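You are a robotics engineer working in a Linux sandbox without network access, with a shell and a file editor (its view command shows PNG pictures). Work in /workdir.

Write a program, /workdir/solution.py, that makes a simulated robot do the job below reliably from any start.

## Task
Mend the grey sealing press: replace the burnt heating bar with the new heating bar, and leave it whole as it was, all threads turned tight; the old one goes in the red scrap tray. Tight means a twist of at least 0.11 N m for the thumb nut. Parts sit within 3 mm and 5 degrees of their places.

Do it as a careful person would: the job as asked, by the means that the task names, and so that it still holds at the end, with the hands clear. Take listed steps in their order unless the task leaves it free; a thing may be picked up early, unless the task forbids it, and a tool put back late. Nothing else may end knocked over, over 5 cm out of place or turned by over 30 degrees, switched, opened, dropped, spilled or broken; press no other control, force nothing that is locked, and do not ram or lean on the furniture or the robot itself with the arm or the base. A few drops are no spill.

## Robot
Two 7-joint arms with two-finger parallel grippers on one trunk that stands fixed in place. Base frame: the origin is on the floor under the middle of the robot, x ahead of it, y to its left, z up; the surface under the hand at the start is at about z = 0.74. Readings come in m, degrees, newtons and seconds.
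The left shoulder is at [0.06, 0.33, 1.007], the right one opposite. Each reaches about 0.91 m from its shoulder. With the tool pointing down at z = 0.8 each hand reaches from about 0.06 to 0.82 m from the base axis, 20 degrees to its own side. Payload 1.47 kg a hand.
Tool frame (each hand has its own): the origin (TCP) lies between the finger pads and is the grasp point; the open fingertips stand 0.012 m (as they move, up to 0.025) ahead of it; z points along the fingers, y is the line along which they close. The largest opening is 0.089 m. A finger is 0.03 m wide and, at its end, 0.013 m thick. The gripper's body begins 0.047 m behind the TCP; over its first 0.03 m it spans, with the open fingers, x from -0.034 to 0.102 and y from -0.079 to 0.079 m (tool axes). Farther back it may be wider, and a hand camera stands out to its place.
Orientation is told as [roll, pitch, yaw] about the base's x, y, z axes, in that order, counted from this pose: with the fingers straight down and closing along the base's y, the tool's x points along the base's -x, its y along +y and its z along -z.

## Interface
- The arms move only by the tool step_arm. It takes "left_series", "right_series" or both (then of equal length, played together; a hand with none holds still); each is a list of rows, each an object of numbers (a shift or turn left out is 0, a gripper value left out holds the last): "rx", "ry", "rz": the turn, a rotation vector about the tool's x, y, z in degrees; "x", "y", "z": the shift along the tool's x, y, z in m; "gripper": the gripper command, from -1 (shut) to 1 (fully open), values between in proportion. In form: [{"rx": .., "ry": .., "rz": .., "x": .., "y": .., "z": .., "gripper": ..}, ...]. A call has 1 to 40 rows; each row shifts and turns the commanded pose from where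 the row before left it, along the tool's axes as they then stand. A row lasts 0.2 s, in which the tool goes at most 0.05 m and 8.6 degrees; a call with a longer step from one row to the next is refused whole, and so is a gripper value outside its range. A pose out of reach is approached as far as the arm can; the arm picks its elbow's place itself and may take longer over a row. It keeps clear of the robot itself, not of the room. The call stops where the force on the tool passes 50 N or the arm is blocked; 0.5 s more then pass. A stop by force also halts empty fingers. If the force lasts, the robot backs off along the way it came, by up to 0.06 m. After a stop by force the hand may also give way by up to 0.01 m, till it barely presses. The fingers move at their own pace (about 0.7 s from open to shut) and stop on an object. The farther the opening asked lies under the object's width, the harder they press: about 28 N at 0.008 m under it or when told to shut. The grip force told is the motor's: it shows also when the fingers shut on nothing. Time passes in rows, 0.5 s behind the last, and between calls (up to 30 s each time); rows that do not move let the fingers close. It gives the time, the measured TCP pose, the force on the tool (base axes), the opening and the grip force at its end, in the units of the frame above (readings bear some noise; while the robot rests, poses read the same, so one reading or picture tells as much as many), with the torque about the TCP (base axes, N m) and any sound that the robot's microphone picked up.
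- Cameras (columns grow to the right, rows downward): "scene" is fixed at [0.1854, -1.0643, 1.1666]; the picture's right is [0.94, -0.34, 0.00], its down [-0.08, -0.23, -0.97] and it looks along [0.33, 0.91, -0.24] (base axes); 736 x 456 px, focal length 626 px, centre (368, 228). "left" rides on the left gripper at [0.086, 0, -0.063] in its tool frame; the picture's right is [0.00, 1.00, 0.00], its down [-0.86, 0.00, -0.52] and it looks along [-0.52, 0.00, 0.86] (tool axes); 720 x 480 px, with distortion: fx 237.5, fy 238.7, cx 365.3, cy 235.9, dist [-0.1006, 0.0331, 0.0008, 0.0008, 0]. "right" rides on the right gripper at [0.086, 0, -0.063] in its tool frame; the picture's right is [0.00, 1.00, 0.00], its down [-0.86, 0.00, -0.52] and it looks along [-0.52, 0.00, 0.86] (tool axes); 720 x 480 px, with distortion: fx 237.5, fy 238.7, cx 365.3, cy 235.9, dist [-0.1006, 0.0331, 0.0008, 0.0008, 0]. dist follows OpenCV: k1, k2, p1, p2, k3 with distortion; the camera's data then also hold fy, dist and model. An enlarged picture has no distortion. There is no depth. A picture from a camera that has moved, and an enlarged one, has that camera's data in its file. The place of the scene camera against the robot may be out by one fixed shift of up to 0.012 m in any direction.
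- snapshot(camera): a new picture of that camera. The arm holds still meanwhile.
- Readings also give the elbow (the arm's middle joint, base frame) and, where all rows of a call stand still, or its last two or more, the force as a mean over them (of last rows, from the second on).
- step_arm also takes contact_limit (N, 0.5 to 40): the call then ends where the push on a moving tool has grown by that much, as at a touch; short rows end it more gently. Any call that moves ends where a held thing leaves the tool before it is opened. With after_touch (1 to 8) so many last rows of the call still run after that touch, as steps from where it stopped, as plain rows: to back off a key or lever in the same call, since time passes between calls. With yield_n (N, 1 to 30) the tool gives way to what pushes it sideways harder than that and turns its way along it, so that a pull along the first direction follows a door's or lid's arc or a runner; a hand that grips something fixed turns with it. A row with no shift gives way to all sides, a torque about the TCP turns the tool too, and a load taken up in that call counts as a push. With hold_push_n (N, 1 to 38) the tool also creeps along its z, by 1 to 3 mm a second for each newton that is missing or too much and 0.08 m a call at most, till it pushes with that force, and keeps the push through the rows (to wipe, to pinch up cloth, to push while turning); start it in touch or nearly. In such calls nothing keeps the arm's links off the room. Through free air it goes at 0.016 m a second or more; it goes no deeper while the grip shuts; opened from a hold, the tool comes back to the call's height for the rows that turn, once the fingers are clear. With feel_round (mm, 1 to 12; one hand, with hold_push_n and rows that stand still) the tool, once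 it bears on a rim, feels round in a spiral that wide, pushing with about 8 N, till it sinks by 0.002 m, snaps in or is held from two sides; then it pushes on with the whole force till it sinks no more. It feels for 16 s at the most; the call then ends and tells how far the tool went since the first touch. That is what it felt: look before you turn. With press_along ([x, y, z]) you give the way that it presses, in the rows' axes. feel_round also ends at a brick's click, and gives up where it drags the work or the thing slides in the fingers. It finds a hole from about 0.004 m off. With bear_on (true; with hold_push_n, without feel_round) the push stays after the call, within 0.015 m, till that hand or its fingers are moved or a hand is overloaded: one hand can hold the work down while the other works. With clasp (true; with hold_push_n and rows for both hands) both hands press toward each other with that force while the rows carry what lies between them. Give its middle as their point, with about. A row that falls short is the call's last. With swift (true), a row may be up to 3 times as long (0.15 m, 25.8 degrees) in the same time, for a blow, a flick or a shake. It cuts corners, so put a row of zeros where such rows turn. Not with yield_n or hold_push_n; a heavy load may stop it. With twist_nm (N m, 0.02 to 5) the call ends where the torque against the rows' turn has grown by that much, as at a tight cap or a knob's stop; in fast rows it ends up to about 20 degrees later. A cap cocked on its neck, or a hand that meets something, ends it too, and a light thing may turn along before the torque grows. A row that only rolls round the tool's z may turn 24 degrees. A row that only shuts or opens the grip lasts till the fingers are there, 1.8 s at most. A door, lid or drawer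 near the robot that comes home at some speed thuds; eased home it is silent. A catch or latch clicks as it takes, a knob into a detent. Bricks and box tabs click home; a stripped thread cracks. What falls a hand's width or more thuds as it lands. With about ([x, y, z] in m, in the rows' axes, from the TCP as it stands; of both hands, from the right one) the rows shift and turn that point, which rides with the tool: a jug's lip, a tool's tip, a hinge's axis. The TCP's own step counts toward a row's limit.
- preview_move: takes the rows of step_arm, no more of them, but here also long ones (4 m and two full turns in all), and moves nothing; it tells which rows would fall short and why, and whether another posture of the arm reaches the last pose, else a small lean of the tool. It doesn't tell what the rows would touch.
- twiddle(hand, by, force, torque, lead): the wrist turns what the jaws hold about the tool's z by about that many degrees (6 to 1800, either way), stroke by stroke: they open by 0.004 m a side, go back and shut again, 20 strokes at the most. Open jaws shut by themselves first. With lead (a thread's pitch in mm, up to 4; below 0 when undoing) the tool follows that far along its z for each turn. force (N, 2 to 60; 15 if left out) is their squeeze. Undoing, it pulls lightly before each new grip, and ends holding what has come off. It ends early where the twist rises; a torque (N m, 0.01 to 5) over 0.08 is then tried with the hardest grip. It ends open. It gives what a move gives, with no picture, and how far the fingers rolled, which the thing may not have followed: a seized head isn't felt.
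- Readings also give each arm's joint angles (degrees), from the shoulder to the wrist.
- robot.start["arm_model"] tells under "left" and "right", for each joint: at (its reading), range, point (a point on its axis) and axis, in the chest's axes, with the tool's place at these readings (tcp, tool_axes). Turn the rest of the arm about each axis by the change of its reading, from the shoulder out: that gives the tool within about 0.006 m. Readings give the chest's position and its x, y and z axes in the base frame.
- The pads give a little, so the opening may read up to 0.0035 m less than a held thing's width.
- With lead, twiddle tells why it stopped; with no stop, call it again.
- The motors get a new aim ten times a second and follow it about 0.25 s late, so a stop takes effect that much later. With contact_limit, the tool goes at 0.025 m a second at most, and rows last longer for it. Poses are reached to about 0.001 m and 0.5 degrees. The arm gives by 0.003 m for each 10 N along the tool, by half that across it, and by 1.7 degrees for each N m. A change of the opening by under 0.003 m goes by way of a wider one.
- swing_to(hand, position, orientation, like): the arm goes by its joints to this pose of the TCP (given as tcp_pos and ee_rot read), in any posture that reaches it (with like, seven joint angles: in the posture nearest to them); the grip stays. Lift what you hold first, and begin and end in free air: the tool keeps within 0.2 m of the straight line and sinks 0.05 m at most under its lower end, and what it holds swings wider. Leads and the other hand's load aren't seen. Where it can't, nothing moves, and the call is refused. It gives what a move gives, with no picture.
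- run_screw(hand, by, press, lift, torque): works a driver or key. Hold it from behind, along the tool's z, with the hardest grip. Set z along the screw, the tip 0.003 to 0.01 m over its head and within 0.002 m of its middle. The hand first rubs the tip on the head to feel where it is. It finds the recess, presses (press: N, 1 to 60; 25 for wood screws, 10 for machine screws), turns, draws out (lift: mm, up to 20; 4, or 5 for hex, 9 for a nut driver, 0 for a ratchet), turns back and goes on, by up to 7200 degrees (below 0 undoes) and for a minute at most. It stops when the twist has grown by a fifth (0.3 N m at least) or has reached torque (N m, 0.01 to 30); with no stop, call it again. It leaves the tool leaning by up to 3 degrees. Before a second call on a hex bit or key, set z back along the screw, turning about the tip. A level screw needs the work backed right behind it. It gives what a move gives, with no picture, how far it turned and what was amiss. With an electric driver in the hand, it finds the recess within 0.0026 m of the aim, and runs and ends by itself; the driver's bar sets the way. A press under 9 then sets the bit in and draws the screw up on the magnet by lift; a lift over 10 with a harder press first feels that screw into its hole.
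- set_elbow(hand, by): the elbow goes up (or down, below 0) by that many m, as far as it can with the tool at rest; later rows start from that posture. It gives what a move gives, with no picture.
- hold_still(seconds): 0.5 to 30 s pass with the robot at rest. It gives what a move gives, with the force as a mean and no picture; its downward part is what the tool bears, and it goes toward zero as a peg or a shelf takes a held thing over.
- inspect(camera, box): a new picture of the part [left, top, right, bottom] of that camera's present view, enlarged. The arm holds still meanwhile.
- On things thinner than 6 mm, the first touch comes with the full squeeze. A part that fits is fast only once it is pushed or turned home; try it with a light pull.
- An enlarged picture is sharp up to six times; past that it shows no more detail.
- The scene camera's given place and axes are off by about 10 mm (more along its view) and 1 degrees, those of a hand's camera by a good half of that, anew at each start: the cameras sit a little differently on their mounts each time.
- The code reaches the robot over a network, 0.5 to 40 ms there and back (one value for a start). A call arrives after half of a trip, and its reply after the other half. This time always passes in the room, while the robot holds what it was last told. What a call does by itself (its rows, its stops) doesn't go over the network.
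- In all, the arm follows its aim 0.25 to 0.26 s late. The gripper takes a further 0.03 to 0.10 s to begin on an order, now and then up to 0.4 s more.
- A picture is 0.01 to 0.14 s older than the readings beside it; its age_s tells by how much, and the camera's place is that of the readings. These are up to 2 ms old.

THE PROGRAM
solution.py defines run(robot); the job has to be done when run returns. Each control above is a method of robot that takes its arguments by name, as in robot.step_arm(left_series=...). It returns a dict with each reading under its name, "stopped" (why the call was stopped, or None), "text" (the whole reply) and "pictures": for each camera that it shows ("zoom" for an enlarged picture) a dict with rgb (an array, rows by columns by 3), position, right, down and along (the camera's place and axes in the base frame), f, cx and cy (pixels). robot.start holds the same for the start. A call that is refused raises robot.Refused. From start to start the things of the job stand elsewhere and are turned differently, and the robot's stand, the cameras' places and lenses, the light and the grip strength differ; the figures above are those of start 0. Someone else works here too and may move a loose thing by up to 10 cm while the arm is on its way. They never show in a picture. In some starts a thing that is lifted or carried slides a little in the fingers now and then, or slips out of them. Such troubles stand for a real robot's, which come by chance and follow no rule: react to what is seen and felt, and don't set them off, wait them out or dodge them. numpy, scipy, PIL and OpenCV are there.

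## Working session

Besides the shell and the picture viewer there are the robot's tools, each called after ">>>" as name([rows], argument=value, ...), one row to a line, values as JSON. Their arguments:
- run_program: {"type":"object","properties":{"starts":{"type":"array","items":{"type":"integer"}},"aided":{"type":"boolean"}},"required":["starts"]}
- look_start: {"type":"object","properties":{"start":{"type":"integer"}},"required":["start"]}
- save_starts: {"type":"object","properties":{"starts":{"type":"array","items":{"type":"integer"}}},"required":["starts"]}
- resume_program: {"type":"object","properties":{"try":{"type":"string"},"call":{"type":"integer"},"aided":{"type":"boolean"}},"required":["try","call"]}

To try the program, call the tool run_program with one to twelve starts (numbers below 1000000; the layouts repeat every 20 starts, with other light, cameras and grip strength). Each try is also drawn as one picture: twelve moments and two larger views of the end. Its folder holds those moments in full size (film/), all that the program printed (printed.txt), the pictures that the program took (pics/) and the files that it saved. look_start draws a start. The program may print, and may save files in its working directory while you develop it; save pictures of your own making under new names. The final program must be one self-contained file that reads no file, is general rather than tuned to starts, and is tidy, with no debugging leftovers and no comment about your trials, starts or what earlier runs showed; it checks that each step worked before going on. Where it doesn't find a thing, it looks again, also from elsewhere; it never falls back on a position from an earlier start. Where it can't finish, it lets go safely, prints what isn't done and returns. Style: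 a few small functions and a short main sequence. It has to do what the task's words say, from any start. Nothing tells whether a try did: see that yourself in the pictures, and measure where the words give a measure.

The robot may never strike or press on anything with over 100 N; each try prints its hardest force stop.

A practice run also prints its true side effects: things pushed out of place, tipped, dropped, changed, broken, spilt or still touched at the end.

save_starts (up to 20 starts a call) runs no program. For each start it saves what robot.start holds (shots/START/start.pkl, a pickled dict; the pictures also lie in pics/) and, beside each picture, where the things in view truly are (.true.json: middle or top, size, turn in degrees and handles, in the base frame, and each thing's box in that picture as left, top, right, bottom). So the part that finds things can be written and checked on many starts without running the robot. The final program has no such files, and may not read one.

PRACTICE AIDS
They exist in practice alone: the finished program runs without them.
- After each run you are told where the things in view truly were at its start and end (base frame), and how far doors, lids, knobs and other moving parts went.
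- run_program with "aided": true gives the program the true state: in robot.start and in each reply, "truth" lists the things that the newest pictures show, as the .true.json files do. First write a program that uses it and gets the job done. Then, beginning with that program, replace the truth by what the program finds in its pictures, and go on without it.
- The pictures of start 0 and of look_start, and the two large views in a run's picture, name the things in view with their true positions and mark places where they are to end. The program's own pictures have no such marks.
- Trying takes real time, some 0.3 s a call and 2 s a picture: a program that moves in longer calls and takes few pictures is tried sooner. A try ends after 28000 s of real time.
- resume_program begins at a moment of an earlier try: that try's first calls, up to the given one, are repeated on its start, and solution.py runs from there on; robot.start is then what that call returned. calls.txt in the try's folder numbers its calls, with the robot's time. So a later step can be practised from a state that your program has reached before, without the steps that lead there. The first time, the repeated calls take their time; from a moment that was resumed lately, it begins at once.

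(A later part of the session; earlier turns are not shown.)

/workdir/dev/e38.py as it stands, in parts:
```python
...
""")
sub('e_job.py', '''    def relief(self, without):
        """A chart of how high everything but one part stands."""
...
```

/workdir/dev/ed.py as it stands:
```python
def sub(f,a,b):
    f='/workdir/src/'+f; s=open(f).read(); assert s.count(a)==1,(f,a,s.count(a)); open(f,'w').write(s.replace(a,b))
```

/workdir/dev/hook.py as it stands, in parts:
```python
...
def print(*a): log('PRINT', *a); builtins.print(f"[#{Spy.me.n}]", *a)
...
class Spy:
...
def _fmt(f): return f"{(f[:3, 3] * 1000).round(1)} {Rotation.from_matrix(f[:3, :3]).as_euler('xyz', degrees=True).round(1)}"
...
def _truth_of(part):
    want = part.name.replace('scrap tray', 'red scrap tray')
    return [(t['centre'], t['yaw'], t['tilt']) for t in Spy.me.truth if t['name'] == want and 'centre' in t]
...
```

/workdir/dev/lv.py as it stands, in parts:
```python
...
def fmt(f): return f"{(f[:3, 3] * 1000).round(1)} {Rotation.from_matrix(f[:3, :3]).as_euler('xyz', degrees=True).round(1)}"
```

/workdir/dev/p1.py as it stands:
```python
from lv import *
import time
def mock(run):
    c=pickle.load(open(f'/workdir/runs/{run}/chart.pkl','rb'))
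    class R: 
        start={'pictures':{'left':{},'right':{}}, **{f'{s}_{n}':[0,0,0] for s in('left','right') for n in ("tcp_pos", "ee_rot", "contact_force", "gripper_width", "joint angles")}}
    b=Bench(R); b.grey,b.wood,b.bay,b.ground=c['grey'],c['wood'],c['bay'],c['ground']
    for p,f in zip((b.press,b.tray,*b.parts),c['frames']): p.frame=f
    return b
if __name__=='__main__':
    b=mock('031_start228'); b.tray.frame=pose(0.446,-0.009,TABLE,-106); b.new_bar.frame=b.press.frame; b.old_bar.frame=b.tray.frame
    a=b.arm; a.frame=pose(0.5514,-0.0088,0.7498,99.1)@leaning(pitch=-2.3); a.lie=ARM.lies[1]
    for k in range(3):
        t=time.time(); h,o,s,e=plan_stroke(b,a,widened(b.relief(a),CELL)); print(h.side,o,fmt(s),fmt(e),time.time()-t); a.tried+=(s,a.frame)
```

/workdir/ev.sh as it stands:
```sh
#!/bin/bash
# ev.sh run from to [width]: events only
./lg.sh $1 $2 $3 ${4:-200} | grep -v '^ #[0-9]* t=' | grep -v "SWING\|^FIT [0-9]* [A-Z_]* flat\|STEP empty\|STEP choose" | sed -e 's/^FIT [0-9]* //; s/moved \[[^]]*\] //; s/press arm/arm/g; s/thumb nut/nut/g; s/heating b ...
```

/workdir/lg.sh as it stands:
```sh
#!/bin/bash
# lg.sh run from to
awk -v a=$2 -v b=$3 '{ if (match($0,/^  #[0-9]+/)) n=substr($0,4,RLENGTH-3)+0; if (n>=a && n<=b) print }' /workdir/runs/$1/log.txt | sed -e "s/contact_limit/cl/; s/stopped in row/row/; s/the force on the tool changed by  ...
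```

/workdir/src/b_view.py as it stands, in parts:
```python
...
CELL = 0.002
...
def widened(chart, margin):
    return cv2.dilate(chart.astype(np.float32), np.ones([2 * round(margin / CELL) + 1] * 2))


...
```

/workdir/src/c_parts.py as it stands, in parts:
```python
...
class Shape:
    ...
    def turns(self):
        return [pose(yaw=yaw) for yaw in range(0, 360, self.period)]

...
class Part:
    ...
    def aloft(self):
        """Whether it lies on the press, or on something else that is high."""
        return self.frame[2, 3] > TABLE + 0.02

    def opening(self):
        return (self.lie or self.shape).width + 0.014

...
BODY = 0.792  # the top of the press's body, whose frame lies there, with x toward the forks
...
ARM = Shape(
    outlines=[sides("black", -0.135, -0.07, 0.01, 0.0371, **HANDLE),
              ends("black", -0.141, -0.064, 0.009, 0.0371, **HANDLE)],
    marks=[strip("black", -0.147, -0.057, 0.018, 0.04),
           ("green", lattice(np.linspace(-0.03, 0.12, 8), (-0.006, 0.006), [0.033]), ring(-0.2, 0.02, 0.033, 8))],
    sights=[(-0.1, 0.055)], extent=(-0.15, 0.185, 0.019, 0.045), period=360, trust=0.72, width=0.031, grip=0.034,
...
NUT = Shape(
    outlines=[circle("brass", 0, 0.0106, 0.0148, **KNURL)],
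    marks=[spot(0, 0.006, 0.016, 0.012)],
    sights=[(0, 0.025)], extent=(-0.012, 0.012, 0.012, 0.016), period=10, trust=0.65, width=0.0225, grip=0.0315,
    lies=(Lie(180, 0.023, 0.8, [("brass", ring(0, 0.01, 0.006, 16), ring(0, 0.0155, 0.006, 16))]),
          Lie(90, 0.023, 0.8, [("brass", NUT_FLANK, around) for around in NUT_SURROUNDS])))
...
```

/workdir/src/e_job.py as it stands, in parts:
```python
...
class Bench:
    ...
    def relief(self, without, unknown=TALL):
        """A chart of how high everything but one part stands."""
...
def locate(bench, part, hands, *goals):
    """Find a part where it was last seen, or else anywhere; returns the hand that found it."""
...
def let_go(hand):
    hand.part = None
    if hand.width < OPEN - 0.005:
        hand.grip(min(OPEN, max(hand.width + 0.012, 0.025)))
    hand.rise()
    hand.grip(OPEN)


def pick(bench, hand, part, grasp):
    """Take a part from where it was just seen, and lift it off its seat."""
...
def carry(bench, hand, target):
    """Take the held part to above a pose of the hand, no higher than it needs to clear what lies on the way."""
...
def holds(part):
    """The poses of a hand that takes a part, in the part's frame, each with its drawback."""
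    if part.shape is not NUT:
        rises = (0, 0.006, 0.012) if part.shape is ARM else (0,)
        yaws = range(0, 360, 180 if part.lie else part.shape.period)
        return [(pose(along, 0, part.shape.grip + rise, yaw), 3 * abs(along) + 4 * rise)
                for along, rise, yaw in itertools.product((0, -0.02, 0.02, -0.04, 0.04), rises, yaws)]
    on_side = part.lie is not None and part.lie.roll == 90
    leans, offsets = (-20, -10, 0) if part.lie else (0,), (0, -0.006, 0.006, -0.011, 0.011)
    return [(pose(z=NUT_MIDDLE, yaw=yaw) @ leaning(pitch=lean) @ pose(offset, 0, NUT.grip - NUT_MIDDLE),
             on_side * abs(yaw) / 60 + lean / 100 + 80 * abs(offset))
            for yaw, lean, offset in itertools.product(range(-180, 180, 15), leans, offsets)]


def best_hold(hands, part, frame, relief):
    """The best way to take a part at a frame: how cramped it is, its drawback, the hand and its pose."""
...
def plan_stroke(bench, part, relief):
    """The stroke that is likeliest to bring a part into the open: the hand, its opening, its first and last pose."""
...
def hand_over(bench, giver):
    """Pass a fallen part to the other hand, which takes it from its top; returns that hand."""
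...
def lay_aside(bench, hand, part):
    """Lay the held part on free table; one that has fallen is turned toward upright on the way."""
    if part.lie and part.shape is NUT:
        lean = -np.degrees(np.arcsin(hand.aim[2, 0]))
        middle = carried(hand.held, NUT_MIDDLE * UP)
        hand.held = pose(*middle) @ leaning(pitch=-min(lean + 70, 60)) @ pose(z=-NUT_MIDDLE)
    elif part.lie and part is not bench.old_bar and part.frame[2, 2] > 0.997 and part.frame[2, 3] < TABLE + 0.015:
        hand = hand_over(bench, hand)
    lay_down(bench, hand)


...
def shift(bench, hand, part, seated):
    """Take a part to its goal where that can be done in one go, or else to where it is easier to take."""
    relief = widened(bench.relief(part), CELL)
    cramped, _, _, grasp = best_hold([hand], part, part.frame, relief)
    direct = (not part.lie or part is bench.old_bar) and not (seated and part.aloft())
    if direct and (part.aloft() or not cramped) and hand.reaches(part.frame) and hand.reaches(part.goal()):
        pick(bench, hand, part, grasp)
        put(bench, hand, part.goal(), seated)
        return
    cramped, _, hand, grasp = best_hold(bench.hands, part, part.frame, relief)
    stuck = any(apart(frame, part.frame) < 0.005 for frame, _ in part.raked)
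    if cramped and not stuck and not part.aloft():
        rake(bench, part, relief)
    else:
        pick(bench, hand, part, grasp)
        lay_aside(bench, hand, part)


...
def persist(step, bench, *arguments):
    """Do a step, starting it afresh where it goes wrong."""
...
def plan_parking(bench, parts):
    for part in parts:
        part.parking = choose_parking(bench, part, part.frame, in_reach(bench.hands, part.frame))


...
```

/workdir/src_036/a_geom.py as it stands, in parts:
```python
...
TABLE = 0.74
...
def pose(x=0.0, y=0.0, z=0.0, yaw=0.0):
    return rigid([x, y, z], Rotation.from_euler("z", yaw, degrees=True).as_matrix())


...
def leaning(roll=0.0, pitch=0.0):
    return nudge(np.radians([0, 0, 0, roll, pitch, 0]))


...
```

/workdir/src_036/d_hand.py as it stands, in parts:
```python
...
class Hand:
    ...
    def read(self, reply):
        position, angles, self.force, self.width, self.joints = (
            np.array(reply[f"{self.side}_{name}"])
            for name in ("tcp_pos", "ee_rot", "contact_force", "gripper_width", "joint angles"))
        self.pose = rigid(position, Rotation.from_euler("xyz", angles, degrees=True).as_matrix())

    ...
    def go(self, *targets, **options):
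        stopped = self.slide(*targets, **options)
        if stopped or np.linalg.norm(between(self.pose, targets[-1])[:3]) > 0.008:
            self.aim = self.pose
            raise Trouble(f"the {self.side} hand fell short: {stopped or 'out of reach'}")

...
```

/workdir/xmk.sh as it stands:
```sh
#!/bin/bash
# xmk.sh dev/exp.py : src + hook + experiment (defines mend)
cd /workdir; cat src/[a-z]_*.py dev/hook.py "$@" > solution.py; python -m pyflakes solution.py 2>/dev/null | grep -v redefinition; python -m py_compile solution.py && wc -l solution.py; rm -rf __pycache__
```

```bash
cd /workdir/dev; cat x8.py xres.py; python - <<'E'
from ed import sub
sub('e_job.py','''    if part.shape is not NUT:
        rises = (0, 0.006, 0.012) if part.shape is ARM else (0,)
        yaws = range(0, 360, 180 if part.lie else part.shape.period)
        return [(pose(along, 0, part.shape.grip + rise, yaw), 3 * abs(along) + 4 * rise)
                for along, rise, yaw in itertools.product((0, -0.02, 0.02, -0.04, 0.04), rises, yaws)]
''','''    if part.shape is not NUT:  # beside a wall, the hand takes the arm higher up, and leans to take a low part
        square = pose(z=part.shape.grip)
        if part.shape is ARM:
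            others = [(pose(z=rise) @ square, 4 * rise) for rise in (0.006, 0.012)]
        else:
            others = [(pose(z=0.1 * part.opening()) @ leaning(roll=lean) @ square, 0.2)
                      for lean in (-12, 12) if not part.aloft()]
        yaws = range(0, 360, 180 if part.lie else part.shape.period)
        return [(pose(along, yaw=yaw) @ hold, drawback + 3 * abs(along)) for hold, drawback in [(square, 0), *others]
                for along, yaw in itertools.product((0, -0.02, 0.02, -0.04, 0.04), yaws)]
''')
sub('e_job.py','''    elif part.lie and part is not bench.old_bar and part.frame[2, 2] > 0.997 and part.frame[2, 3] < TABLE + 0.015:
        hand = hand_over(bench, hand)''','''    elif part.lie and part is not bench.old_bar and part.frame[2, 3] < TABLE + 0.015:
        if min(part.frame[2, 2], hand.held[2, 2]) > 0.997:  # it lay flat, and is held square
            hand = hand_over(bench, hand)''')
sub('e_job.py','''    direct = (not part.lie or part is bench.old_bar) and not (seated and part.aloft())
''','''    square = not part.lie and grasp[:3, 2] @ part.frame[:3, 2] > 0.99
    direct = (square or part is bench.old_bar) and not (seated and part.aloft())
''')
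E
python - <<'E'
import os; os.chdir('/workdir/dev')
exec(open('p1.py').read().split("if __name__")[0])
b=mock('036_start284'); b.press.frame=pose(0.6224,0.0131,BODY,94.4); b.old_bar.frame=b.tray.frame; b.arm.frame=pose(0.55,-0.4,TABLE,180); b.cover.frame=pose(0.45,-0.3,TABLE,0)
for n in b.nuts: n.frame=pose(0.7,-0.3,TABLE)
for part in (b.new_bar,b.cover):
  for d in (0.015,0.02,0.024,0.028,0.032,0.04,0.05,0.06,0.07):
    part.frame=pose(z=TABLE-BODY)@b.press.frame@pose(0.02,0.041+d); rel=widened(b.relief(part),CELL)
    c,dr,h,at=best_hold(b.hands,part,part.frame,rel); print(part.name,d,c,round(dr,2),h.side,fmt(at), end=' ')
    if c:
        h,o,s,e=plan_stroke(b,part,rel); print('rake',((e-s)[:2,3]*1000).round(),end='')
    print()
  part.frame=pose(0.3,-0.3,TABLE,0)
E
```

```text
DROP = {'thumb nut': 1.0}
CAP = 900
def mend(bench):
    persist(look_round, bench); persist(move, bench, bench.arm); persist(look_again, bench)
    nut = bench.nuts[int(Spy.me.rng.random() < 0.35)]; parking = nut.parking
    for k in range(2):
        _seen.clear(); nut.parking = parking
        persist(move, bench, nut); print('parked', _truth_of(nut))
        nut.parking, bench.press.shape = None, COVER
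        persist(move, bench, nut); print('seated', _truth_of(nut))

def truth_of(name): return [t for t in Spy.me.truth if t['name']==name and 'centre' in t]
def restore(bench):
    """bench state from truth, for resumed practice"""
    for h in bench.hands: h.withdraw()
    for h in bench.hands: h.calibrate(bench.station(h,0))
    T={}; nuts=[]
    for h in bench.hands:
        h.picture(WIDE_BOX)
        for t in Spy.me.truth:
            if 'centre' in t:
                T[t['name']]=t
                if t['name']=='thumb nut' and t['centre'] not in [n['centre'] for n in nuts]: nuts.append(t)
    log(T.keys(), nuts)
    fr=lambda n,z,dy=0: pose(*T[n]['centre'][:2],z,T[n]['yaw']+dy)
    bench.press.frame=fr('grey press body',BODY,180)@pose(-0.0195,-0.004)
    bench.arm.frame=fr('press arm',TABLE,180)@pose(-0.015)
    bench.cover.frame=fr('cloth cover',TABLE); bench.new_bar.frame=fr('new heating bar',0.752); bench.tray.frame=fr('red scrap tray',TABLE)
    bench.old_bar.frame=fr('burnt heating bar',0.744)
    for n,t in zip(bench.nuts,sorted(nuts,key=lambda t:t['centre'][1])): n.frame=pose(*t['centre'][:2],TABLE)
    for p in (bench.arm,bench.cover,bench.new_bar,bench.old_bar,*bench.nuts): p.parking=p.frame
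    views=bench.survey(0); grey,wood=bare_table(views)
    yellow = np.median(chart_of("brass", views, TABLE), axis=0) * (GRID[0, :, 1] > 0)
    bench.bay = GRID[grey, 1].min(), GRID[0, yellow.argmax(), 1]
    bench.press.shape=PINS
def photos(bench,hand,part,tag):
    Spy.me.tag=tag; bench.views.clear(); bench.survey(0); bench.make_way(hand)
    g=grasp_for([hand],part.shape,part.frame)[1]; above=hand.nearest(pose(*g[:2,3],TRAVEL+0.03,yaw_of(g))@pose(0.03))
    for y in (-0.1,0,0.1):
        hand.travel(hand.nearest(above@pose(y=y))); hand.rest(); hand.view((120,20,600,340))
    log('TRUTH',tag,truth_of(part.name)); Spy.me.tag=''
new heating bar 0.015 14 0.75 left [559.4  28.3 769.2] [-12.    0.   94.4] rake [-23.  20.]
new heating bar 0.02 10 0.75 left [554.4  27.9 769.2] [-12.    0.   94.4] rake [-20. -23.]
new heating bar 0.024 5 0.79 left [548.9  47.6 769.2] [-12.    0.   94.4] rake [-14.  27.]
new heating bar 0.028 2 0.79 left [544.9  47.3 769.2] [-12.    0.   94.4] rake [ -9. -29.]
new heating bar 0.032 0 0.74 left [542.5  27.  769.2] [-12.    0.   94.4] 
new heating bar 0.04 0 0.73 left [534.5  26.4 769.2] [-12.    0.   94.4] 
new heating bar 0.05 0 0.73 left [524.5  25.6 769.2] [-12.    0.   94.4] 
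new heating bar 0.06 0 0.72 left [514.6  24.9 769.2] [-12.    0.   94.4] 
new heating bar 0.07 0 0.55 left [510.2  24.5 767. ] [ 0.   0.  94.4] 
cloth cover 0.015 14 0.8 left [557.8  48.2 770.8] [-12.    0.   94.4] rake [-27. -14.]
cloth cover 0.02 12 0.75 left [554.3  27.9 770.8] [-12.    0.   94.4] rake [-25. -76.]
cloth cover 0.024 8 0.75 left [550.4  27.6 770.8] [-12.    0.   94.4] rake [  13. -169.]
cloth cover 0.028 8 0.74 left [546.4  27.3 770.8] [-12.    0.   94.4] rake [-15.  -1.]
cloth cover 0.032 4 0.74 left [542.4  27.  770.8] [-12.    0.   94.4] rake [-11.  10.]
cloth cover 0.04 0 0.73 left [534.4  26.4 770.8] [-12.    0.   94.4] 
cloth cover 0.05 0 0.73 left [524.4  25.6 770.8] [-12.    0.   94.4] 
cloth cover 0.06 0 0.72 left [514.5  24.9 770.8] [-12.    0.   94.4] 
cloth cover 0.07 0 0.55 left [510.2  24.5 767.5] [ 0.   0.  94.4] 
```

```bash
cd /workdir; cat > dev/x11.py <<'E'

DROP = {}
CAP = 900
def dump(bench, part):
    rng = Spy.me.rng
    spot = pose(z=0.775 - BODY) @ bench.press.frame @ pose(rng.uniform(-0.06, 0.06), 0.041 + rng.uniform(0.02, 0.05))
    hand = locate(bench, part, bench.hands, spot)
    pick(bench, hand, part, best_hold([hand], part, part.frame, widened(bench.relief(part), CELL))[3])
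    at = min((spot @ t @ np.linalg.inv(hand.held) for t in part.shape.turns()), key=hand.strain)
    carry(bench, hand, at); hand.go(at, pace=0.01, contact_limit=6)
    part.frame = hand.pose @ hand.held; let_go(hand); print('dumped', part.name, _fmt(spot))
def mend(bench):
    persist(look_round, bench); persist(move, bench, bench.arm); persist(look_again, bench)
    part = bench.new_bar
    if Spy.me.rng.random() < 0.4:
        for p in (*bench.nuts, bench.cover): persist(move, bench, p)
        part = bench.cover
    else:
        plan_parking(bench, [part])
    for k in range(3):
        persist(dump, bench, part)
        persist(move, bench, part); print('parked', _truth_of(part))
E
./xmk.sh dev/x11.py
```

```text
1516 solution.py
```

>>> run_program(starts=[304,319,303,317,310,306], aided=true)

```text
start 304: the program ran to its end; ended at 1075 s after 731 calls; force stops 0; side effects: none; picture: runs/037_start304/film.png
truly, at the start (base frame, m): grey press body middle [0.612, 0.032, 0.789], turned -88.0 degrees; new heating bar middle [0.491, 0.153, 0.756], turned -75.0 degrees; cloth cover middle [0.616, 0.012, 0.798], turned -88.0 degrees; press arm middle [0.616, 0.027, 0.827], turned -88.0 degrees; thumb nut middle [0.612, 0.128, 0.803], turned -88.0 degrees; thumb nut middle [0.621, -0.104, 0.803], turned -88.0 degrees; scrap tray top [0.434, -0.154, 0.744], turned -90.0 degrees; yellow sample cone middle [0.437, 0.315, 0.806], turned -90.0 degrees; blue sample cone middle [0.513, 0.315, 0.806], turned -90.0 degrees; red sample cone middle [0.589, 0.315, 0.806], turned -90.0 degrees; card rest middle [0.491, 0.153, 0.746], turned -75.0 degrees; cone carrier middle [0.551, 0.315, 0.782], turned -90.0 degrees; red scrap tray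 middle [0.434, -0.154, 0.751], turned -90.0 degrees; green sample cone middle [0.665, 0.315, 0.806], turned -90.0 degrees; toothpick pot middle [0.426, 0.47, 0.769], turned -90.0 degrees
truly, at the end (base frame, m): grey press body middle [0.611, 0.032, 0.789], turned -88.0 degrees; new heating bar middle [0.488, 0.153, 0.756], turned -80.0 degrees; cloth cover middle [0.54, -0.182, 0.746], turned -85.0 degrees; press arm middle [0.585, -0.411, 0.762], turned -5.0 degrees; thumb nut middle [0.485, 0.028, 0.748], turned -38.0 degrees; thumb nut middle [0.621, -0.205, 0.748], turned -42.0 degrees; burnt heating bar middle [0.616, 0.012, 0.796], turned -88.0 degrees; scrap tray top [0.434, -0.154, 0.744], turned -90.0 degrees; yellow sample cone middle [0.437, 0.315, 0.806], turned -90.0 degrees; toothpick pot middle [0.426, 0.47, 0.769], turned -90.0 degrees; blue sample cone middle [0.513, 0.315, 0.806], turned -90.0 degrees; green t-shirt middle [0.406, -0.585, 0.762]; red sample cone middle [0.589, 0.315, 0.806], turned -90.0 degrees; cone carrier middle [0.551, 0.315, 0.782], turned -90.0 degrees; stand plinth middle [0.587, 0.53, 0.752], turned -90.0 degrees; green sample cone middle [0.665, 0.315, 0.806], turned -90.0 degrees
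[#323] the right hand fell short: stopped in row 5 (right hand): the force on the tool changed by as much as was asked; the commanded pose now lies on the row's line, as far along as the tool got; trying again
[#352] dumped cloth cover [543.4  38.2 775. ] [ 0.  -0.  92.4]
[#488] parked [([0.541, -0.183, 0.746], -85.0, 0)]
[#509] dumped cloth cover [524.8  29.9 775. ] [ 0.  -0.  92.4]
[#658] parked [([0.53, -0.16, 0.746], -94.0, 0)]
[#679] dumped cloth cover [547.1 -22.3 775. ] [ 0.  -0.  92.4]
[#728] parked [([0.54, -0.182, 0.746], -85.0, 0)]
[#728] The press is mended, and the burnt bar is in the scrap tray.

start 319: the program ran to its end; ended at 604 s after 406 calls; force stops 0; side effects: none; picture: runs/037_start319/film.png
truly, at the start (base frame, m): grey press body middle [0.591, 0.02, 0.789], turned -74.0 degrees; new heating bar middle [0.407, 0.139, 0.756], turned -62.0 degrees; cloth cover middle [0.601, 0.002, 0.798], turned -74.0 degrees; press arm middle [0.597, 0.016, 0.827], turned -74.0 degrees; thumb nut middle [0.568, 0.113, 0.803], turned -74.0 degrees; thumb nut middle [0.633, -0.11, 0.803], turned -74.0 degrees; scrap tray top [0.404, -0.126, 0.744], turned -103.0 degrees; card rest middle [0.407, 0.139, 0.746], turned -62.0 degrees; yellow sample cone middle [0.387, 0.365, 0.806], turned -90.0 degrees; blue sample cone middle [0.463, 0.365, 0.806], turned -90.0 degrees; red scrap tray middle [0.404, -0.126, 0.751], turned -103.0 degrees; red sample cone middle [0.539, 0.365, 0.806], turned -90.0 degrees; cone carrier middle [0.501, 0.365, 0.782], turned -90.0 degrees; green sample cone middle [0.615, 0.365, 0.806], turned -90.0 degrees
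truly, at the end (base frame, m): grey press body middle [0.591, 0.02, 0.789], turned -74.0 degrees; new heating bar middle [0.447, 0.035, 0.744], turned -20.0 degrees; cloth cover middle [0.601, 0.002, 0.798], turned -74.0 degrees; press arm middle [0.567, -0.363, 0.762], turned -5.0 degrees; thumb nut middle [0.568, 0.113, 0.803], turned -74.0 degrees; thumb nut middle [0.633, -0.11, 0.803], turned -74.0 degrees; scrap tray top [0.404, -0.126, 0.744], turned -103.0 degrees; yellow sample cone middle [0.387, 0.365, 0.806], turned -90.0 degrees; blue sample cone middle [0.463, 0.365, 0.806], turned -90.0 degrees; toothpick pot middle [0.376, 0.52, 0.769], turned -90.0 degrees; red sample cone middle [0.539, 0.365, 0.806], turned -90.0 degrees; green t-shirt middle [0.356, -0.535, 0.762]; cone carrier middle [0.501, 0.365, 0.782], turned -90.0 degrees; green sample cone middle [0.615, 0.365, 0.806], turned -90.0 degrees; stand plinth middle [0.537, 0.58, 0.752], turned -90.0 degrees; red checked tea towel middle [0.593, -0.517, 0.759]
[#85] dumped new heating bar [519.2  32.7 775. ] [ -0.    0.  106.3]
[#138] the fingers missed the new heating bar; trying again
[#176] the fingers missed the new heating bar; trying again
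[#247] parked [([0.435, 0.04, 0.744], -20.0, 0)]
[#270] dumped new heating bar [503.6  34.5 775. ] [ -0.    0.  106.3]
[#318] parked [([0.445, 0.034, 0.744], -20.0, 0)]
[#338] dumped new heating bar [519.7  34.8 775. ] [ -0.    0.  106.3]
[#403] parked [([0.447, 0.035, 0.744], -20.0, 0)]
[#403] The press is mended, and the burnt bar is in the scrap tray.

start 303: the program ran to its end; ended at 1101 s after 755 calls; force stops 0; side effects: none; picture: runs/037_start303/film.png
truly, at the start (base frame, m): grey press body middle [0.615, -0.041, 0.789], turned -88.0 degrees; new heating bar middle [0.474, 0.069, 0.756], turned -62.0 degrees; cloth cover middle [0.619, -0.061, 0.798], turned -88.0 degrees; press arm middle [0.619, -0.046, 0.827], turned -88.0 degrees; thumb nut middle [0.616, 0.055, 0.803], turned -88.0 degrees; thumb nut middle [0.623, -0.177, 0.803], turned -88.0 degrees; scrap tray top [0.442, -0.162, 0.744], turned -59.0 degrees; red scrap tray middle [0.442, -0.162, 0.751], turned -59.0 degrees; yellow sample cone middle [0.387, 0.315, 0.806], turned -90.0 degrees; blue sample cone middle [0.463, 0.315, 0.806], turned -90.0 degrees; card rest middle [0.474, 0.069, 0.746], turned -62.0 degrees; red sample cone middle [0.539, 0.315, 0.806], turned -90.0 degrees; cone carrier middle [0.501, 0.315, 0.782], turned -90.0 degrees; green sample cone middle [0.615, 0.315, 0.806], turned -90.0 degrees; leaflet middle [0.785, -0.02, 0.873], turned -88.0 degrees
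truly, at the end (base frame, m): grey press body middle [0.614, -0.04, 0.789], turned -88.0 degrees; new heating bar middle [0.471, 0.068, 0.756], turned -64.0 degrees; cloth cover middle [0.497, -0.076, 0.746], turned 120.0 degrees; press arm middle [0.561, -0.412, 0.762], turned -5.0 degrees; thumb nut middle [0.491, 0.151, 0.748], turned 0.0 degrees; thumb nut middle [0.605, -0.275, 0.748], turned -59.0 degrees; burnt heating bar middle [0.619, -0.06, 0.796], turned -88.0 degrees; scrap tray top [0.442, -0.162, 0.744], turned -59.0 degrees; yellow sample cone middle [0.387, 0.315, 0.806], turned -90.0 degrees; blue sample cone middle [0.463, 0.315, 0.806], turned -90.0 degrees; toothpick pot middle [0.376, 0.47, 0.769], turned -90.0 degrees; red sample cone middle [0.539, 0.315, 0.806], turned -90.0 degrees; green t-shirt middle [0.356, -0.585, 0.762]; cone carrier middle [0.501, 0.315, 0.782], turned -90.0 degrees; stand plinth middle [0.537, 0.53, 0.752], turned -90.0 degrees; green sample cone middle [0.615, 0.315, 0.806], turned -90.0 degrees
[#322] dumped cloth cover [544.  -49.5 775. ] [ 0.  -0.  91.8]
[#354] the cloth cover slipped out of the right hand; trying again
[#465] parked [([0.497, -0.076, 0.746], -60.0, 0)]
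[#486] dumped cloth cover [527.7 -30.6 775. ] [ 0.  -0.  91.8]
[#568] the fingers missed the cloth cover; trying again
[#686] parked [([0.413, 0.01, 0.746], 130.0, 0)]
[#708] dumped cloth cover [538.8 -88.4 775. ] [ 0.  -0.  91.8]
[#752] parked [([0.497, -0.076, 0.746], 120.0, 0)]
[#752] The press is mended, and the burnt bar is in the scrap tray.

start 317: the program ran to its end; ended at 853 s after 479 calls; force stops 0; side effects: bar new is still touched; picture: runs/037_start317/film.png
truly, at the start (base frame, m): grey press body middle [0.62, -0.036, 0.789], turned -87.0 degrees; new heating bar middle [0.393, 0.1, 0.756], turned -84.0 degrees; cloth cover middle [0.625, -0.056, 0.798], turned -87.0 degrees; press arm middle [0.624, -0.041, 0.827], turned -87.0 degrees; thumb nut middle [0.619, 0.06, 0.803], turned -87.0 degrees; thumb nut middle [0.631, -0.172, 0.803], turned -87.0 degrees; scrap tray top [0.496, -0.097, 0.744], turned 91.0 degrees; red scrap tray middle [0.496, -0.097, 0.751], turned 91.0 degrees; card rest middle [0.393, 0.1, 0.746], turned -84.0 degrees; yellow sample cone middle [0.387, 0.365, 0.806], turned -90.0 degrees; blue sample cone middle [0.463, 0.365, 0.806], turned -90.0 degrees; red sample cone middle [0.539, 0.365, 0.806], turned -90.0 degrees; leaflet middle [0.799, -0.033, 0.873], turned -89.0 degrees; cone carrier middle [0.501, 0.365, 0.782], turned -90.0 degrees; green sample cone middle [0.615, 0.365, 0.806], turned -90.0 degrees
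truly, at the end (base frame, m): grey press body middle [0.623, -0.036, 0.789], turned -87.0 degrees; new heating bar middle [0.48, 0.121, 0.767], turned -40.0 degrees; cloth cover middle [0.628, -0.056, 0.798], turned -87.0 degrees; press arm middle [0.497, 0.203, 0.762], turned -10.0 degrees; thumb nut middle [0.621, 0.06, 0.803], turned -87.0 degrees; thumb nut middle [0.635, -0.172, 0.803], turned -87.0 degrees; scrap tray top [0.447, 0.046, 0.744], turned 93.0 degrees; red scrap tray middle [0.447, 0.046, 0.751], turned 93.0 degrees; card rest middle [0.379, 0.106, 0.746], turned -87.0 degrees; blue sample cone middle [0.463, 0.365, 0.806], turned -90.0 degrees; cone carrier middle [0.501, 0.365, 0.782], turned -90.0 degrees; yellow sample cone middle [0.387, 0.365, 0.806], turned -90.0 degrees; red sample cone middle [0.539, 0.365, 0.806], turned -90.0 degrees; green sample cone middle [0.615, 0.365, 0.806], turned -90.0 degrees; green t-shirt middle [0.356, -0.535, 0.762]; leaflet middle [0.799, -0.033, 0.873], turned -89.0 degrees
 fell short: stopped in row 6 (left hand): the force on the tool changed by as much as was asked; the commanded pose now lies on the row's line, as far along as the tool got; trying again
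[#439] the left hand fell short: stopped in row 6 (left hand): the force on the tool changed by as much as was asked; the commanded pose now lies on the row's line, as far along as the tool got; trying again
[#443] the left hand fell short: stopped in row 6 (left hand): the force on the tool changed by as much as was asked; the commanded pose now lies on the row's line, as far along as the tool got; trying again
[#447] The press is not mended: the left hand fell short: stopped in row 6 (left hand): the force on the tool changed by as much as was asked; the commanded pose now lies on the row's line, as far along as the tool got.
[#451] the left hand fell short: stopped in row 6 (left hand): the force on the tool changed by as much as was asked; the commanded pose now lies on the row's line, as far along as the tool got; trying again
[#455] the left hand fell short: stopped in row 6 (left hand): the force on the tool changed by as much as was asked; the commanded pose now lies on the row's line, as far along as the tool got; trying again
[#459] the left hand fell short: stopped in row 6 (left hand): the force on the tool changed by as much as was asked; the commanded pose now lies on the row's line, as far along as the tool got; trying again
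[#463] the left hand fell short: stopped in row 6 (left hand): the force on the tool changed by as much as was asked; the commanded pose now lies on the row's line, as far along as the tool got; trying again
[#467] the left hand fell short: stopped in row 6 (left hand): the force on the tool changed by as much as was asked; the commanded pose now lies on the row's line, as far along as the tool got; trying again
[#471] the left hand fell short: stopped in row 6 (left hand): the force on the tool changed by as much as was asked; the commanded pose now lies on the row's line, as far along as the tool got; trying again
[#475] the left hand fell short: stopped in row 6 (left hand): the force on the tool changed by as much as was asked; the commanded pose now lies on the row's line, as far along as the tool got; trying again
[#479] The hands are not clear: the left hand fell short: stopped in row 6 (left hand): the force on the tool changed by as much as was asked; the commanded pose now lies on the row's line, as far along as the tool got.

start 310: the program ran to its end; ended at 1041 s after 639 calls; force stops 0; side effects: none; picture: runs/037_start310/film.png
truly, at the start (base frame, m): grey press body middle [0.541, -0.009, 0.789], turned -88.0 degrees; new heating bar middle [0.378, 0.194, 0.756], turned -103.0 degrees; cloth cover middle [0.545, -0.029, 0.798], turned -88.0 degrees; press arm middle [0.545, -0.014, 0.827], turned -88.0 degrees; thumb nut middle [0.542, 0.087, 0.803], turned -88.0 degrees; thumb nut middle [0.548, -0.145, 0.803], turned -88.0 degrees; scrap tray top [0.399, -0.106, 0.744], turned -82.0 degrees; blue sample cone middle [0.463, 0.365, 0.806], turned -90.0 degrees; yellow sample cone middle [0.387, 0.365, 0.806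], turned -90.0 degrees; card rest middle [0.378, 0.194, 0.746], turned -103.0 degrees; red sample cone middle [0.539, 0.365, 0.806], turned -90.0 degrees; red scrap tray middle [0.399, -0.106, 0.751], turned -82.0 degrees; cone carrier middle [0.501, 0.365, 0.782], turned -90.0 degrees; green sample cone middle [0.615, 0.365, 0.806], turned -90.0 degrees; leaflet middle [0.749, -0.009, 0.873], turned -79.0 degrees; green t-shirt middle [0.356, -0.535, 0.762]
truly, at the end (base frame, m): grey press body middle [0.541, -0.009, 0.789], turned -88.0 degrees; new heating bar middle [0.479, -0.254, 0.744], turned 175.0 degrees; cloth cover middle [0.545, -0.029, 0.798], turned -88.0 degrees; press arm middle [0.536, -0.361, 0.762], turned -5.0 degrees; thumb nut middle [0.542, 0.087, 0.803], turned -88.0 degrees; thumb nut middle [0.548, -0.145, 0.803], turned -88.0 degrees; scrap tray top [0.399, -0.106, 0.744], turned -82.0 degrees; yellow sample cone middle [0.387, 0.365, 0.806], turned -90.0 degrees; blue sample cone middle [0.463, 0.365, 0.806], turned -90.0 degrees; red sample cone middle [0.539, 0.365, 0.806], turned -90.0 degrees; toothpick pot middle [0.376, 0.52, 0.769], turned -90.0 degrees; green t-shirt middle [0.356, -0.535, 0.762]; cone carrier middle [0.501, 0.365, 0.782], turned -90.0 degrees; green sample cone middle [0.615, 0.365, 0.806], turned -90.0 degrees; stand plinth middle [0.537, 0.58, 0.752], turned -90.0 degrees; red checked tea towel middle [0.593, -0.517, 0.759]
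[#88] dumped new heating bar [468.2 -21.  775. ] [ 0.  -0.  91.5]
[#139] parked [([0.48, -0.253, 0.744], -5.0, 0)]
[#159] dumped new heating bar [474.6  11.2 775. ] [ 0.  -0.  91.5]
[#211] the fingers missed the new heating bar; trying again
[#254] the fingers missed the new heating bar; trying again
[#298] the fingers missed the new heating bar; trying again
[#340] the fingers missed the new heating bar; trying again
[#381] the fingers missed the new heating bar; trying again
[#423] the fingers missed the new heating bar; trying again
[#496] parked [([0.478, -0.252, 0.744], 175.0, 0)]
[#516] dumped new heating bar [455.9 -74.1 775. ] [ 0.  -0.  91.5]
[#564] the fingers missed the new heating bar; trying again
[#636] parked [([0.479, -0.254, 0.744], 175.0, 0)]
[#636] The press is mended, and the burnt bar is in the scrap tray.

start 306: the program ran to its end; ended at 887 s after 610 calls; force stops 0; side effects: none; picture: runs/037_start306/film.png
truly, at the start (base frame, m): grey press body middle [0.608, 0.064, 0.789], turned -93.0 degrees; new heating bar middle [0.493, 0.186, 0.756], turned -89.0 degrees; cloth cover middle [0.611, 0.044, 0.798], turned -93.0 degrees; press arm middle [0.612, 0.059, 0.827], turned -93.0 degrees; thumb nut middle [0.616, 0.16, 0.803], turned -93.0 degrees; thumb nut middle [0.606, -0.072, 0.803], turned -93.0 degrees; scrap tray top [0.486, -0.091, 0.744], turned -88.0 degrees; red scrap tray middle [0.486, -0.091, 0.751], turned -88.0 degrees; yellow sample cone middle [0.487, 0.415, 0.806], turned -90.0 degrees; card rest middle [0.493, 0.186, 0.746], turned -89.0 degrees; green t-shirt middle [0.456, -0.485, 0.762]; blue sample cone middle [0.563, 0.415, 0.806], turned -90.0 degrees
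truly, at the end (base frame, m): grey press body middle [0.608, 0.064, 0.789], turned -93.0 degrees; new heating bar middle [0.447, 0.246, 0.744], turned -105.0 degrees; cloth cover middle [0.611, 0.044, 0.798], turned -93.0 degrees; press arm middle [0.583, -0.309, 0.762], turned -5.0 degrees; thumb nut middle [0.616, 0.16, 0.803], turned -93.0 degrees; thumb nut middle [0.606, -0.072, 0.803], turned -93.0 degrees; scrap tray top [0.485, -0.091, 0.744], turned -88.0 degrees; yellow sample cone middle [0.487, 0.415, 0.806], turned -90.0 degrees; blue sample cone middle [0.563, 0.415, 0.806], turned -90.0 degrees; green t-shirt middle [0.456, -0.485, 0.762]; toothpick pot middle [0.476, 0.57, 0.769], turned -90.0 degrees; red sample cone middle [0.639, 0.415, 0.806], turned -90.0 degrees; cone carrier middle [0.601, 0.415, 0.782], turned -90.0 degrees; green sample cone middle [0.715, 0.415, 0.806], turned -90.0 degrees; card rest middle [0.496, 0.185, 0.746], turned -89.0 degrees; red checked tea towel middle [0.693, -0.467, 0.759]
[#132] dumped new heating bar [538.4 100.3 775. ] [ 0.  -0.  87.3]
[#182] parked [([0.446, 0.244, 0.744], -105.0, 0)]
[#200] the fingers met something on their way; trying again
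[#225] dumped new heating bar [534.8  30.4 775. ] [ 0.  -0.  87.3]
[#241] the fingers missed the new heating bar; trying again
[#315] parked [([0.445, 0.245, 0.744], -105.0, 0)]
[#335] dumped new heating bar [533.5  60.2 775. ] [ 0.  -0.  87.3]
[#607] parked [([0.447, 0.246, 0.744], -105.0, 0)]
[#607] The press is mended, and the burnt bar is in the scrap tray.
```

```bash
cd /workdir; cat runs/037_start317/printed.txt | cut -c1-150 | head -30; ./ev.sh 037_start317 50 460 215 | awk '/^[A-Z_]* (loose|hand)/{k=$1; if (k==p) next; p=k; print; next} {p=""; print}' | grep -v "^HOME\|^NUT\|STEP peer" | head -90
```

```text
[#38] the press arm slipped out of the right hand; trying again
[#73] the press arm slipped out of the right hand; trying again
[#191] dumped new heating bar [561.2 -36.5 775. ] [ 0.   0.  92.9]
[#318] parked [([0.466, 0.126, 0.766], -40.0, 0)]
[#340] dumped new heating bar [538.6 -15.6 775. ] [ 0.   0.  92.9]
[#419] the left hand fell short: stopped in row 6 (left hand): the force on the tool changed by as much as was asked; the commanded pose now lies on t
[#423] the left hand fell short: stopped in row 6 (left hand): the force on the tool changed by as much as was asked; the commanded pose now lies on t
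[#427] the left hand fell short: stopped in row 6 (left hand): the force on the tool changed by as much as was asked; the commanded pose now lies on t
[#431] the left hand fell short: stopped in row 6 (left hand): the force on the tool changed by as much as was asked; the commanded pose now lies on t
[#435] the left hand fell short: stopped in row 6 (left hand): the force on the tool changed by as much as was asked; the commanded pose now lies on t
[#439] the left hand fell short: stopped in row 6 (left hand): the force on the tool changed by as much as was asked; the commanded pose now lies on t
[#443] the left hand fell short: stopped in row 6 (left hand): the force on the tool changed by as much as was asked; the commanded pose now lies on t
[#447] The press is not mended: the left hand fell short: stopped in row 6 (left hand): the force on the tool changed by as much as was asked; the com
[#451] the left hand fell short: stopped in row 6 (left hand): the force on the tool changed by as much as was asked; the commanded pose now lies on t
[#455] the left hand fell short: stopped in row 6 (left hand): the force on the tool changed by as much as was asked; the commanded pose now lies on t
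[#459] the left hand fell short: stopped in row 6 (left hand): the force on the tool changed by as much as was asked; the commanded pose now lies on t
[#463] the left hand fell short: stopped in row 6 (left hand): the force on the tool changed by as much as was asked; the commanded pose now lies on t
[#467] the left hand fell short: stopped in row 6 (left hand): the force on the tool changed by as much as was asked; the commanded pose now lies on t
[#471] the left hand fell short: stopped in row 6 (left hand): the force on the tool changed by as much as was asked; the commanded pose now lies on t
[#475] the left hand fell short: stopped in row 6 (left hand): the force on the tool changed by as much as was asked; the commanded pose now lies on t
[#479] The hands are not clear: the left hand fell short: stopped in row 6 (left hand): the force on the tool changed by as much as was asked; the com
SEARCH arm [16, 17] 0.83 None [628 -54 804] 89 | 0.32 None [668 10 740] 138
ARM loose [624.7 -55.4 805.1] [-1.2 -0.6 90.8] agree [0.17, 0.89] [([0.625, -0.056, 0.798], -87.0, 0), ([0.626, -0.04, 0.827], -87.0, 0)]
STEP pick #63 t=116.9 ['right', 'arm [626.3 -55.3 805.] [0.5 -0.5 93.5]', '[626.6 -55.6 839.] [0.5 -0.5 93.5]']
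STEP put #72 t=140.4 ['right', '[572. -364. 740.] [175.]']
PRINT the arm slipped out of the right hand; trying again
STEP move #77 t=152.2 ['arm [570.8 -363.3 775.4] [0. -0.4 175.3]']
ARM loose [565.5 -357.9 771.6] [0.2 -1.1 173.1] agree [0.28, 0.01] [([0.625, -0.056, 0.798], -87.0, 0), ([0.541, -0.323, 0.763], -6.0, 90)]
SEARCH arm [22, 23] 0.55 None [546 -318 740] 180 | 0.42 None [504 -294 804] 174
ARM loose [550.1 -316.4 744.6] [-0.2 0.8 179.9] agree [0.39, 0.06] [([0.625, -0.056, 0.798], -87.0, 0), ([0.541, -0.323, 0.763], -6.0, 90)]
SEARCH arm [22, 23] 0.45 None [566 -316 740] 177 | 0.42 None [504 -294 804] 174
ARM loose [569.5 -306.3 744.5] [-0. 0.5 172.8] agree [0.4, 0.04] [([0.625, -0.056, 0.798], -87.0, 0), ([0.541, -0.323, 0.763], -6.0, 90)]
SEARCH arm [22, 23] 0.98 90 [560 -328 740] 174 | 0.91 90 [552 -324 752] 174 | 0.71 -90 [562 -310 752] 177
PEER [557.6 -326.6 741.2] [0. 0.4 174.7] 90 [([0.541, -0.323, 0.763], -6.0, 90)]
ARM loose [555.8 -321. 735.1] [-0.1 -0.8 173.8] agree [0.54, 0.6] [([0.625, -0.056, 0.798], -87.0, 0), ([0.541, -0.323, 0.763], -6.0, 90)]
STEP pick #119 t=239.6 ['right', 'arm lie 90 [557.6 -326.6 741.2] [0. 0.4 174.7]', '[557.3 -326.6 775.2] [0. -0.4 -5.3]']
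STEP lay_aside #126 t=258.2 ['right', 'arm lie 90 [557.6 -326.6 741.2] [0. 0.4 174.7]']
STEP hand_over #126 t=258.2 ['right']
PARK [514. 200. 740.] [170.]
STEP put #140 t=291.3 ['left', '[514. 200. 740.] [170.]']
ARM loose [512.2 201.3 740.6] [-0.8 -0.2 170.] agree [0.98, 1.0] [([0.625, -0.056, 0.798], -87.0, 0), ([0.497, 0.203, 0.762], -10.0, 0)]
TRAY loose [496.2 -97.6 740.2] [0.1 0.1 90.6] agree [1.0, 1.0] [([0.496, -0.097, 0.751], 91.0, 0)]
PARK [384. -118. 740.] [105.]
PARK [608. -246. 740.] [80.]
PARK [488. 72. 740.] [95.]
PARK [466. 126. 740.] [140.]
NEW_BAR loose [393.2 100.5 751.9] [0.4 -0. 95.6] agree [1.0, 0.98] [([0.393, 0.1, 0.756], -84.0, 0)]
STEP pick #178 t=347.4 ['right', 'new bar [393.3 100.5 752.] [95.6]', '[393.3 100.5 779.] [-84.4]']
PRINT dumped new bar [561.2 -36.5 775.] [92.9]
STEP move #191 t=377.2 ['new bar [560. -35.7 774.8] [93.]']
NEW_BAR loose [560.2 -37. 773.6] [-0. -0.2 93.4] agree [0.0, 0.05] [([0.56, -0.036, 0.744], -87.0, 0)]
SEARCH new bar [51, 52] 0.41 None [560 -34 740] 92 | 0.15 None [556 -38 752] 92 | 0.06 None [544 -42 792] 153
NEW_BAR loose [560.3 -35.7 739.9] [0.1 -0. 92.9] agree [0.97, 0.97] [([0.56, -0.036, 0.744], -87.0, 0)]
STEP rake #216 t=405.6 ['new bar [560.3 -35.6 740.] [92.9]']
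NEW_BAR loose [561.9 -99.7 739.9] [-0. 0.2 92.8] agree [0.14, 0.12] [([0.566, -0.094, 0.744], -87.0, 0)]
STEP rake #236 t=440.3 ['new bar [565.8 -93.6 740.] [92.5]']
NEW_BAR loose [570.1 -209. 741.1] [-0. 0.8 89.5] agree [0.05, 0.11] [([0.578, -0.203, 0.744], -88.0, 0)]
SEARCH new bar [69, 70] 0.37 None [578 -204 740] 92 | 0.24 None [556 -214 792] 89 | 0.20 None [568 -206 752] 87
NEW_BAR loose [577.5 -202.7 739.6] [0.4 0.2 91.6] agree [0.98, 0.97] [([0.578, -0.203, 0.744], -88.0, 0)]
STEP pick #279 t=502.9 ['right', 'new bar [577.5 -202.5 740.] [91.7]', '[578.6 -242.5 767.] [-88.3]']
STEP put #286 t=515.8 ['right', '[466. 126. 740.] [140.]']
NEW_BAR loose [463.7 129.3 736.9] [0. 0.9 139.] agree [0.47, 0.06] [([0.466, 0.126, 0.766], -40.0, 0)]
SEARCH new bar [79, 80] 0.29 None [468 132 752] 141 | 0.26 None [468 134 740] 147 | 0.11 None [450 220 792] 45
NEW_BAR loose [467.6 131.1 752.3] [0. -0.2 141.6] agree [0.12, 0.14] [([0.466, 0.126, 0.766], -40.0, 0)]
PRINT parked [([0.466, 0.126, 0.766], -40.0, 0)]
NEW_BAR loose [466.4 125.7 761.9] [0.3 0. 139.9] agree [0.95, 1.0] [([0.466, 0.126, 0.766], -40.0, 0)]
STEP pick #327 t=580.1 ['left', 'new bar [466.4 125.7 761.9] [0.3 0. 139.9]', '[466.5 125.8 788.9] [0.3 0. 139.9]']
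PRINT dumped new bar [538.6 -15.6 775.] [92.9]
STEP move #340 t=606.7 ['new bar [538. -16.2 774.5] [0.1 0.1 93.]']
NEW_BAR loose [538.3 -15.9 774.7] [0.1 0.1 93.4] agree [0.05, 0.0] [([0.538, -0.016, 0.744], -87.0, 0)]
SEARCH new bar [93, 94] 0.55 None [538 -16 740] 92 | 0.19 None [534 -22 752] 92 | 0.10 None [548 -10 792] 21
NEW_BAR loose [538. -15.9 739.1] [0.1 -0.2 93.] agree [0.98, 1.0] [([0.538, -0.016, 0.744], -87.0, 0)]
STEP rake #365 t=640.5 ['new bar [538. -16.3 740.] [92.9]']
NEW_BAR loose [536. 13.2 740.] [0. 0.1 93.1] agree [0.0, 0.0] [([0.523, 0.037, 0.744], -87.0, 0)]
SEARCH new bar [107, 108] 0.41 None [522 40 740] 92 | 0.20 None [520 30 752] 92 | 0.11 None [548 28 792] 150
NEW_BAR loose [523.2 36.8 739.6] [0.2 -0.1 92.9] agree [0.98, 1.0] [([0.523, 0.037, 0.744], -87.0, 0)]
STEP pick #409 t=707.0 ['left', 'new bar [523.2 36.6 740.] [92.8]', '[516.6 56.3 769.2] [-12. 0. 92.8]']
STEP lay_aside #417 t=720.5 ['left', 'new bar [523.2 36.6 740.] [92.8]']
PARK [482. 120. 740.] [135.]
STEP put #417 t=720.5 ['left', '[482. 120. 740.] [135.]']
PRINT the left hand fell short: row 6 (left hand): force
PARK [482. 120. 740.] [135.]
STEP put #421 t=731.1 ['left', '[482. 120. 740.] [135.]']
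PRINT the left hand fell short: row 6 (left hand): force
PARK [482. 120. 740.] [135.]
STEP put #425 t=739.5 ['left', '[482. 120. 740.] [135.]']
PRINT the left hand fell short: row 6 (left hand): force
PARK [482. 120. 740.] [135.]
STEP put #429 t=747.6 ['left', '[482. 120. 740.] [135.]']
PRINT the left hand fell short: row 6 (left hand): force
PARK [482. 120. 740.] [135.]
STEP put #433 t=756.0 ['left', '[482. 120. 740.] [135.]']
PRINT the left hand fell short: row 6 (left hand): force
PARK [482. 120. 740.] [135.]
STEP put #437 t=764.3 ['left', '[482. 120. 740.] [135.]']
PRINT the left hand fell short: row 6 (left hand): force
PARK [480. 122. 740.] [140.]
STEP put #441 t=772.5 ['left', '[480. 122. 740.] [140.]']
PRINT the left hand fell short: row 6 (left hand): force
PARK [480. 122. 740.] [140.]
STEP put #445 t=781.0 ['left', '[480. 122. 740.] [140.]']
PRINT The press is not mended: the left hand fell short: row 6 (left hand): force
PARK [480. 122. 740.] [140.]
STEP put #449 t=789.5 ['left', '[480. 122. 740.] [140.]']
PRINT the left hand fell short: row 6 (left hand): force
PARK [480. 122. 740.] [140.]
STEP put #453 t=798.1 ['left', '[480. 122. 740.] [140.]']
PRINT the left hand fell short: row 6 (left hand): force
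PARK [480. 122. 740.] [140.]
STEP put #457 t=806.5 ['left', '[480. 122. 740.] [140.]']
PRINT the left hand fell short: row 6 (left hand): force
```

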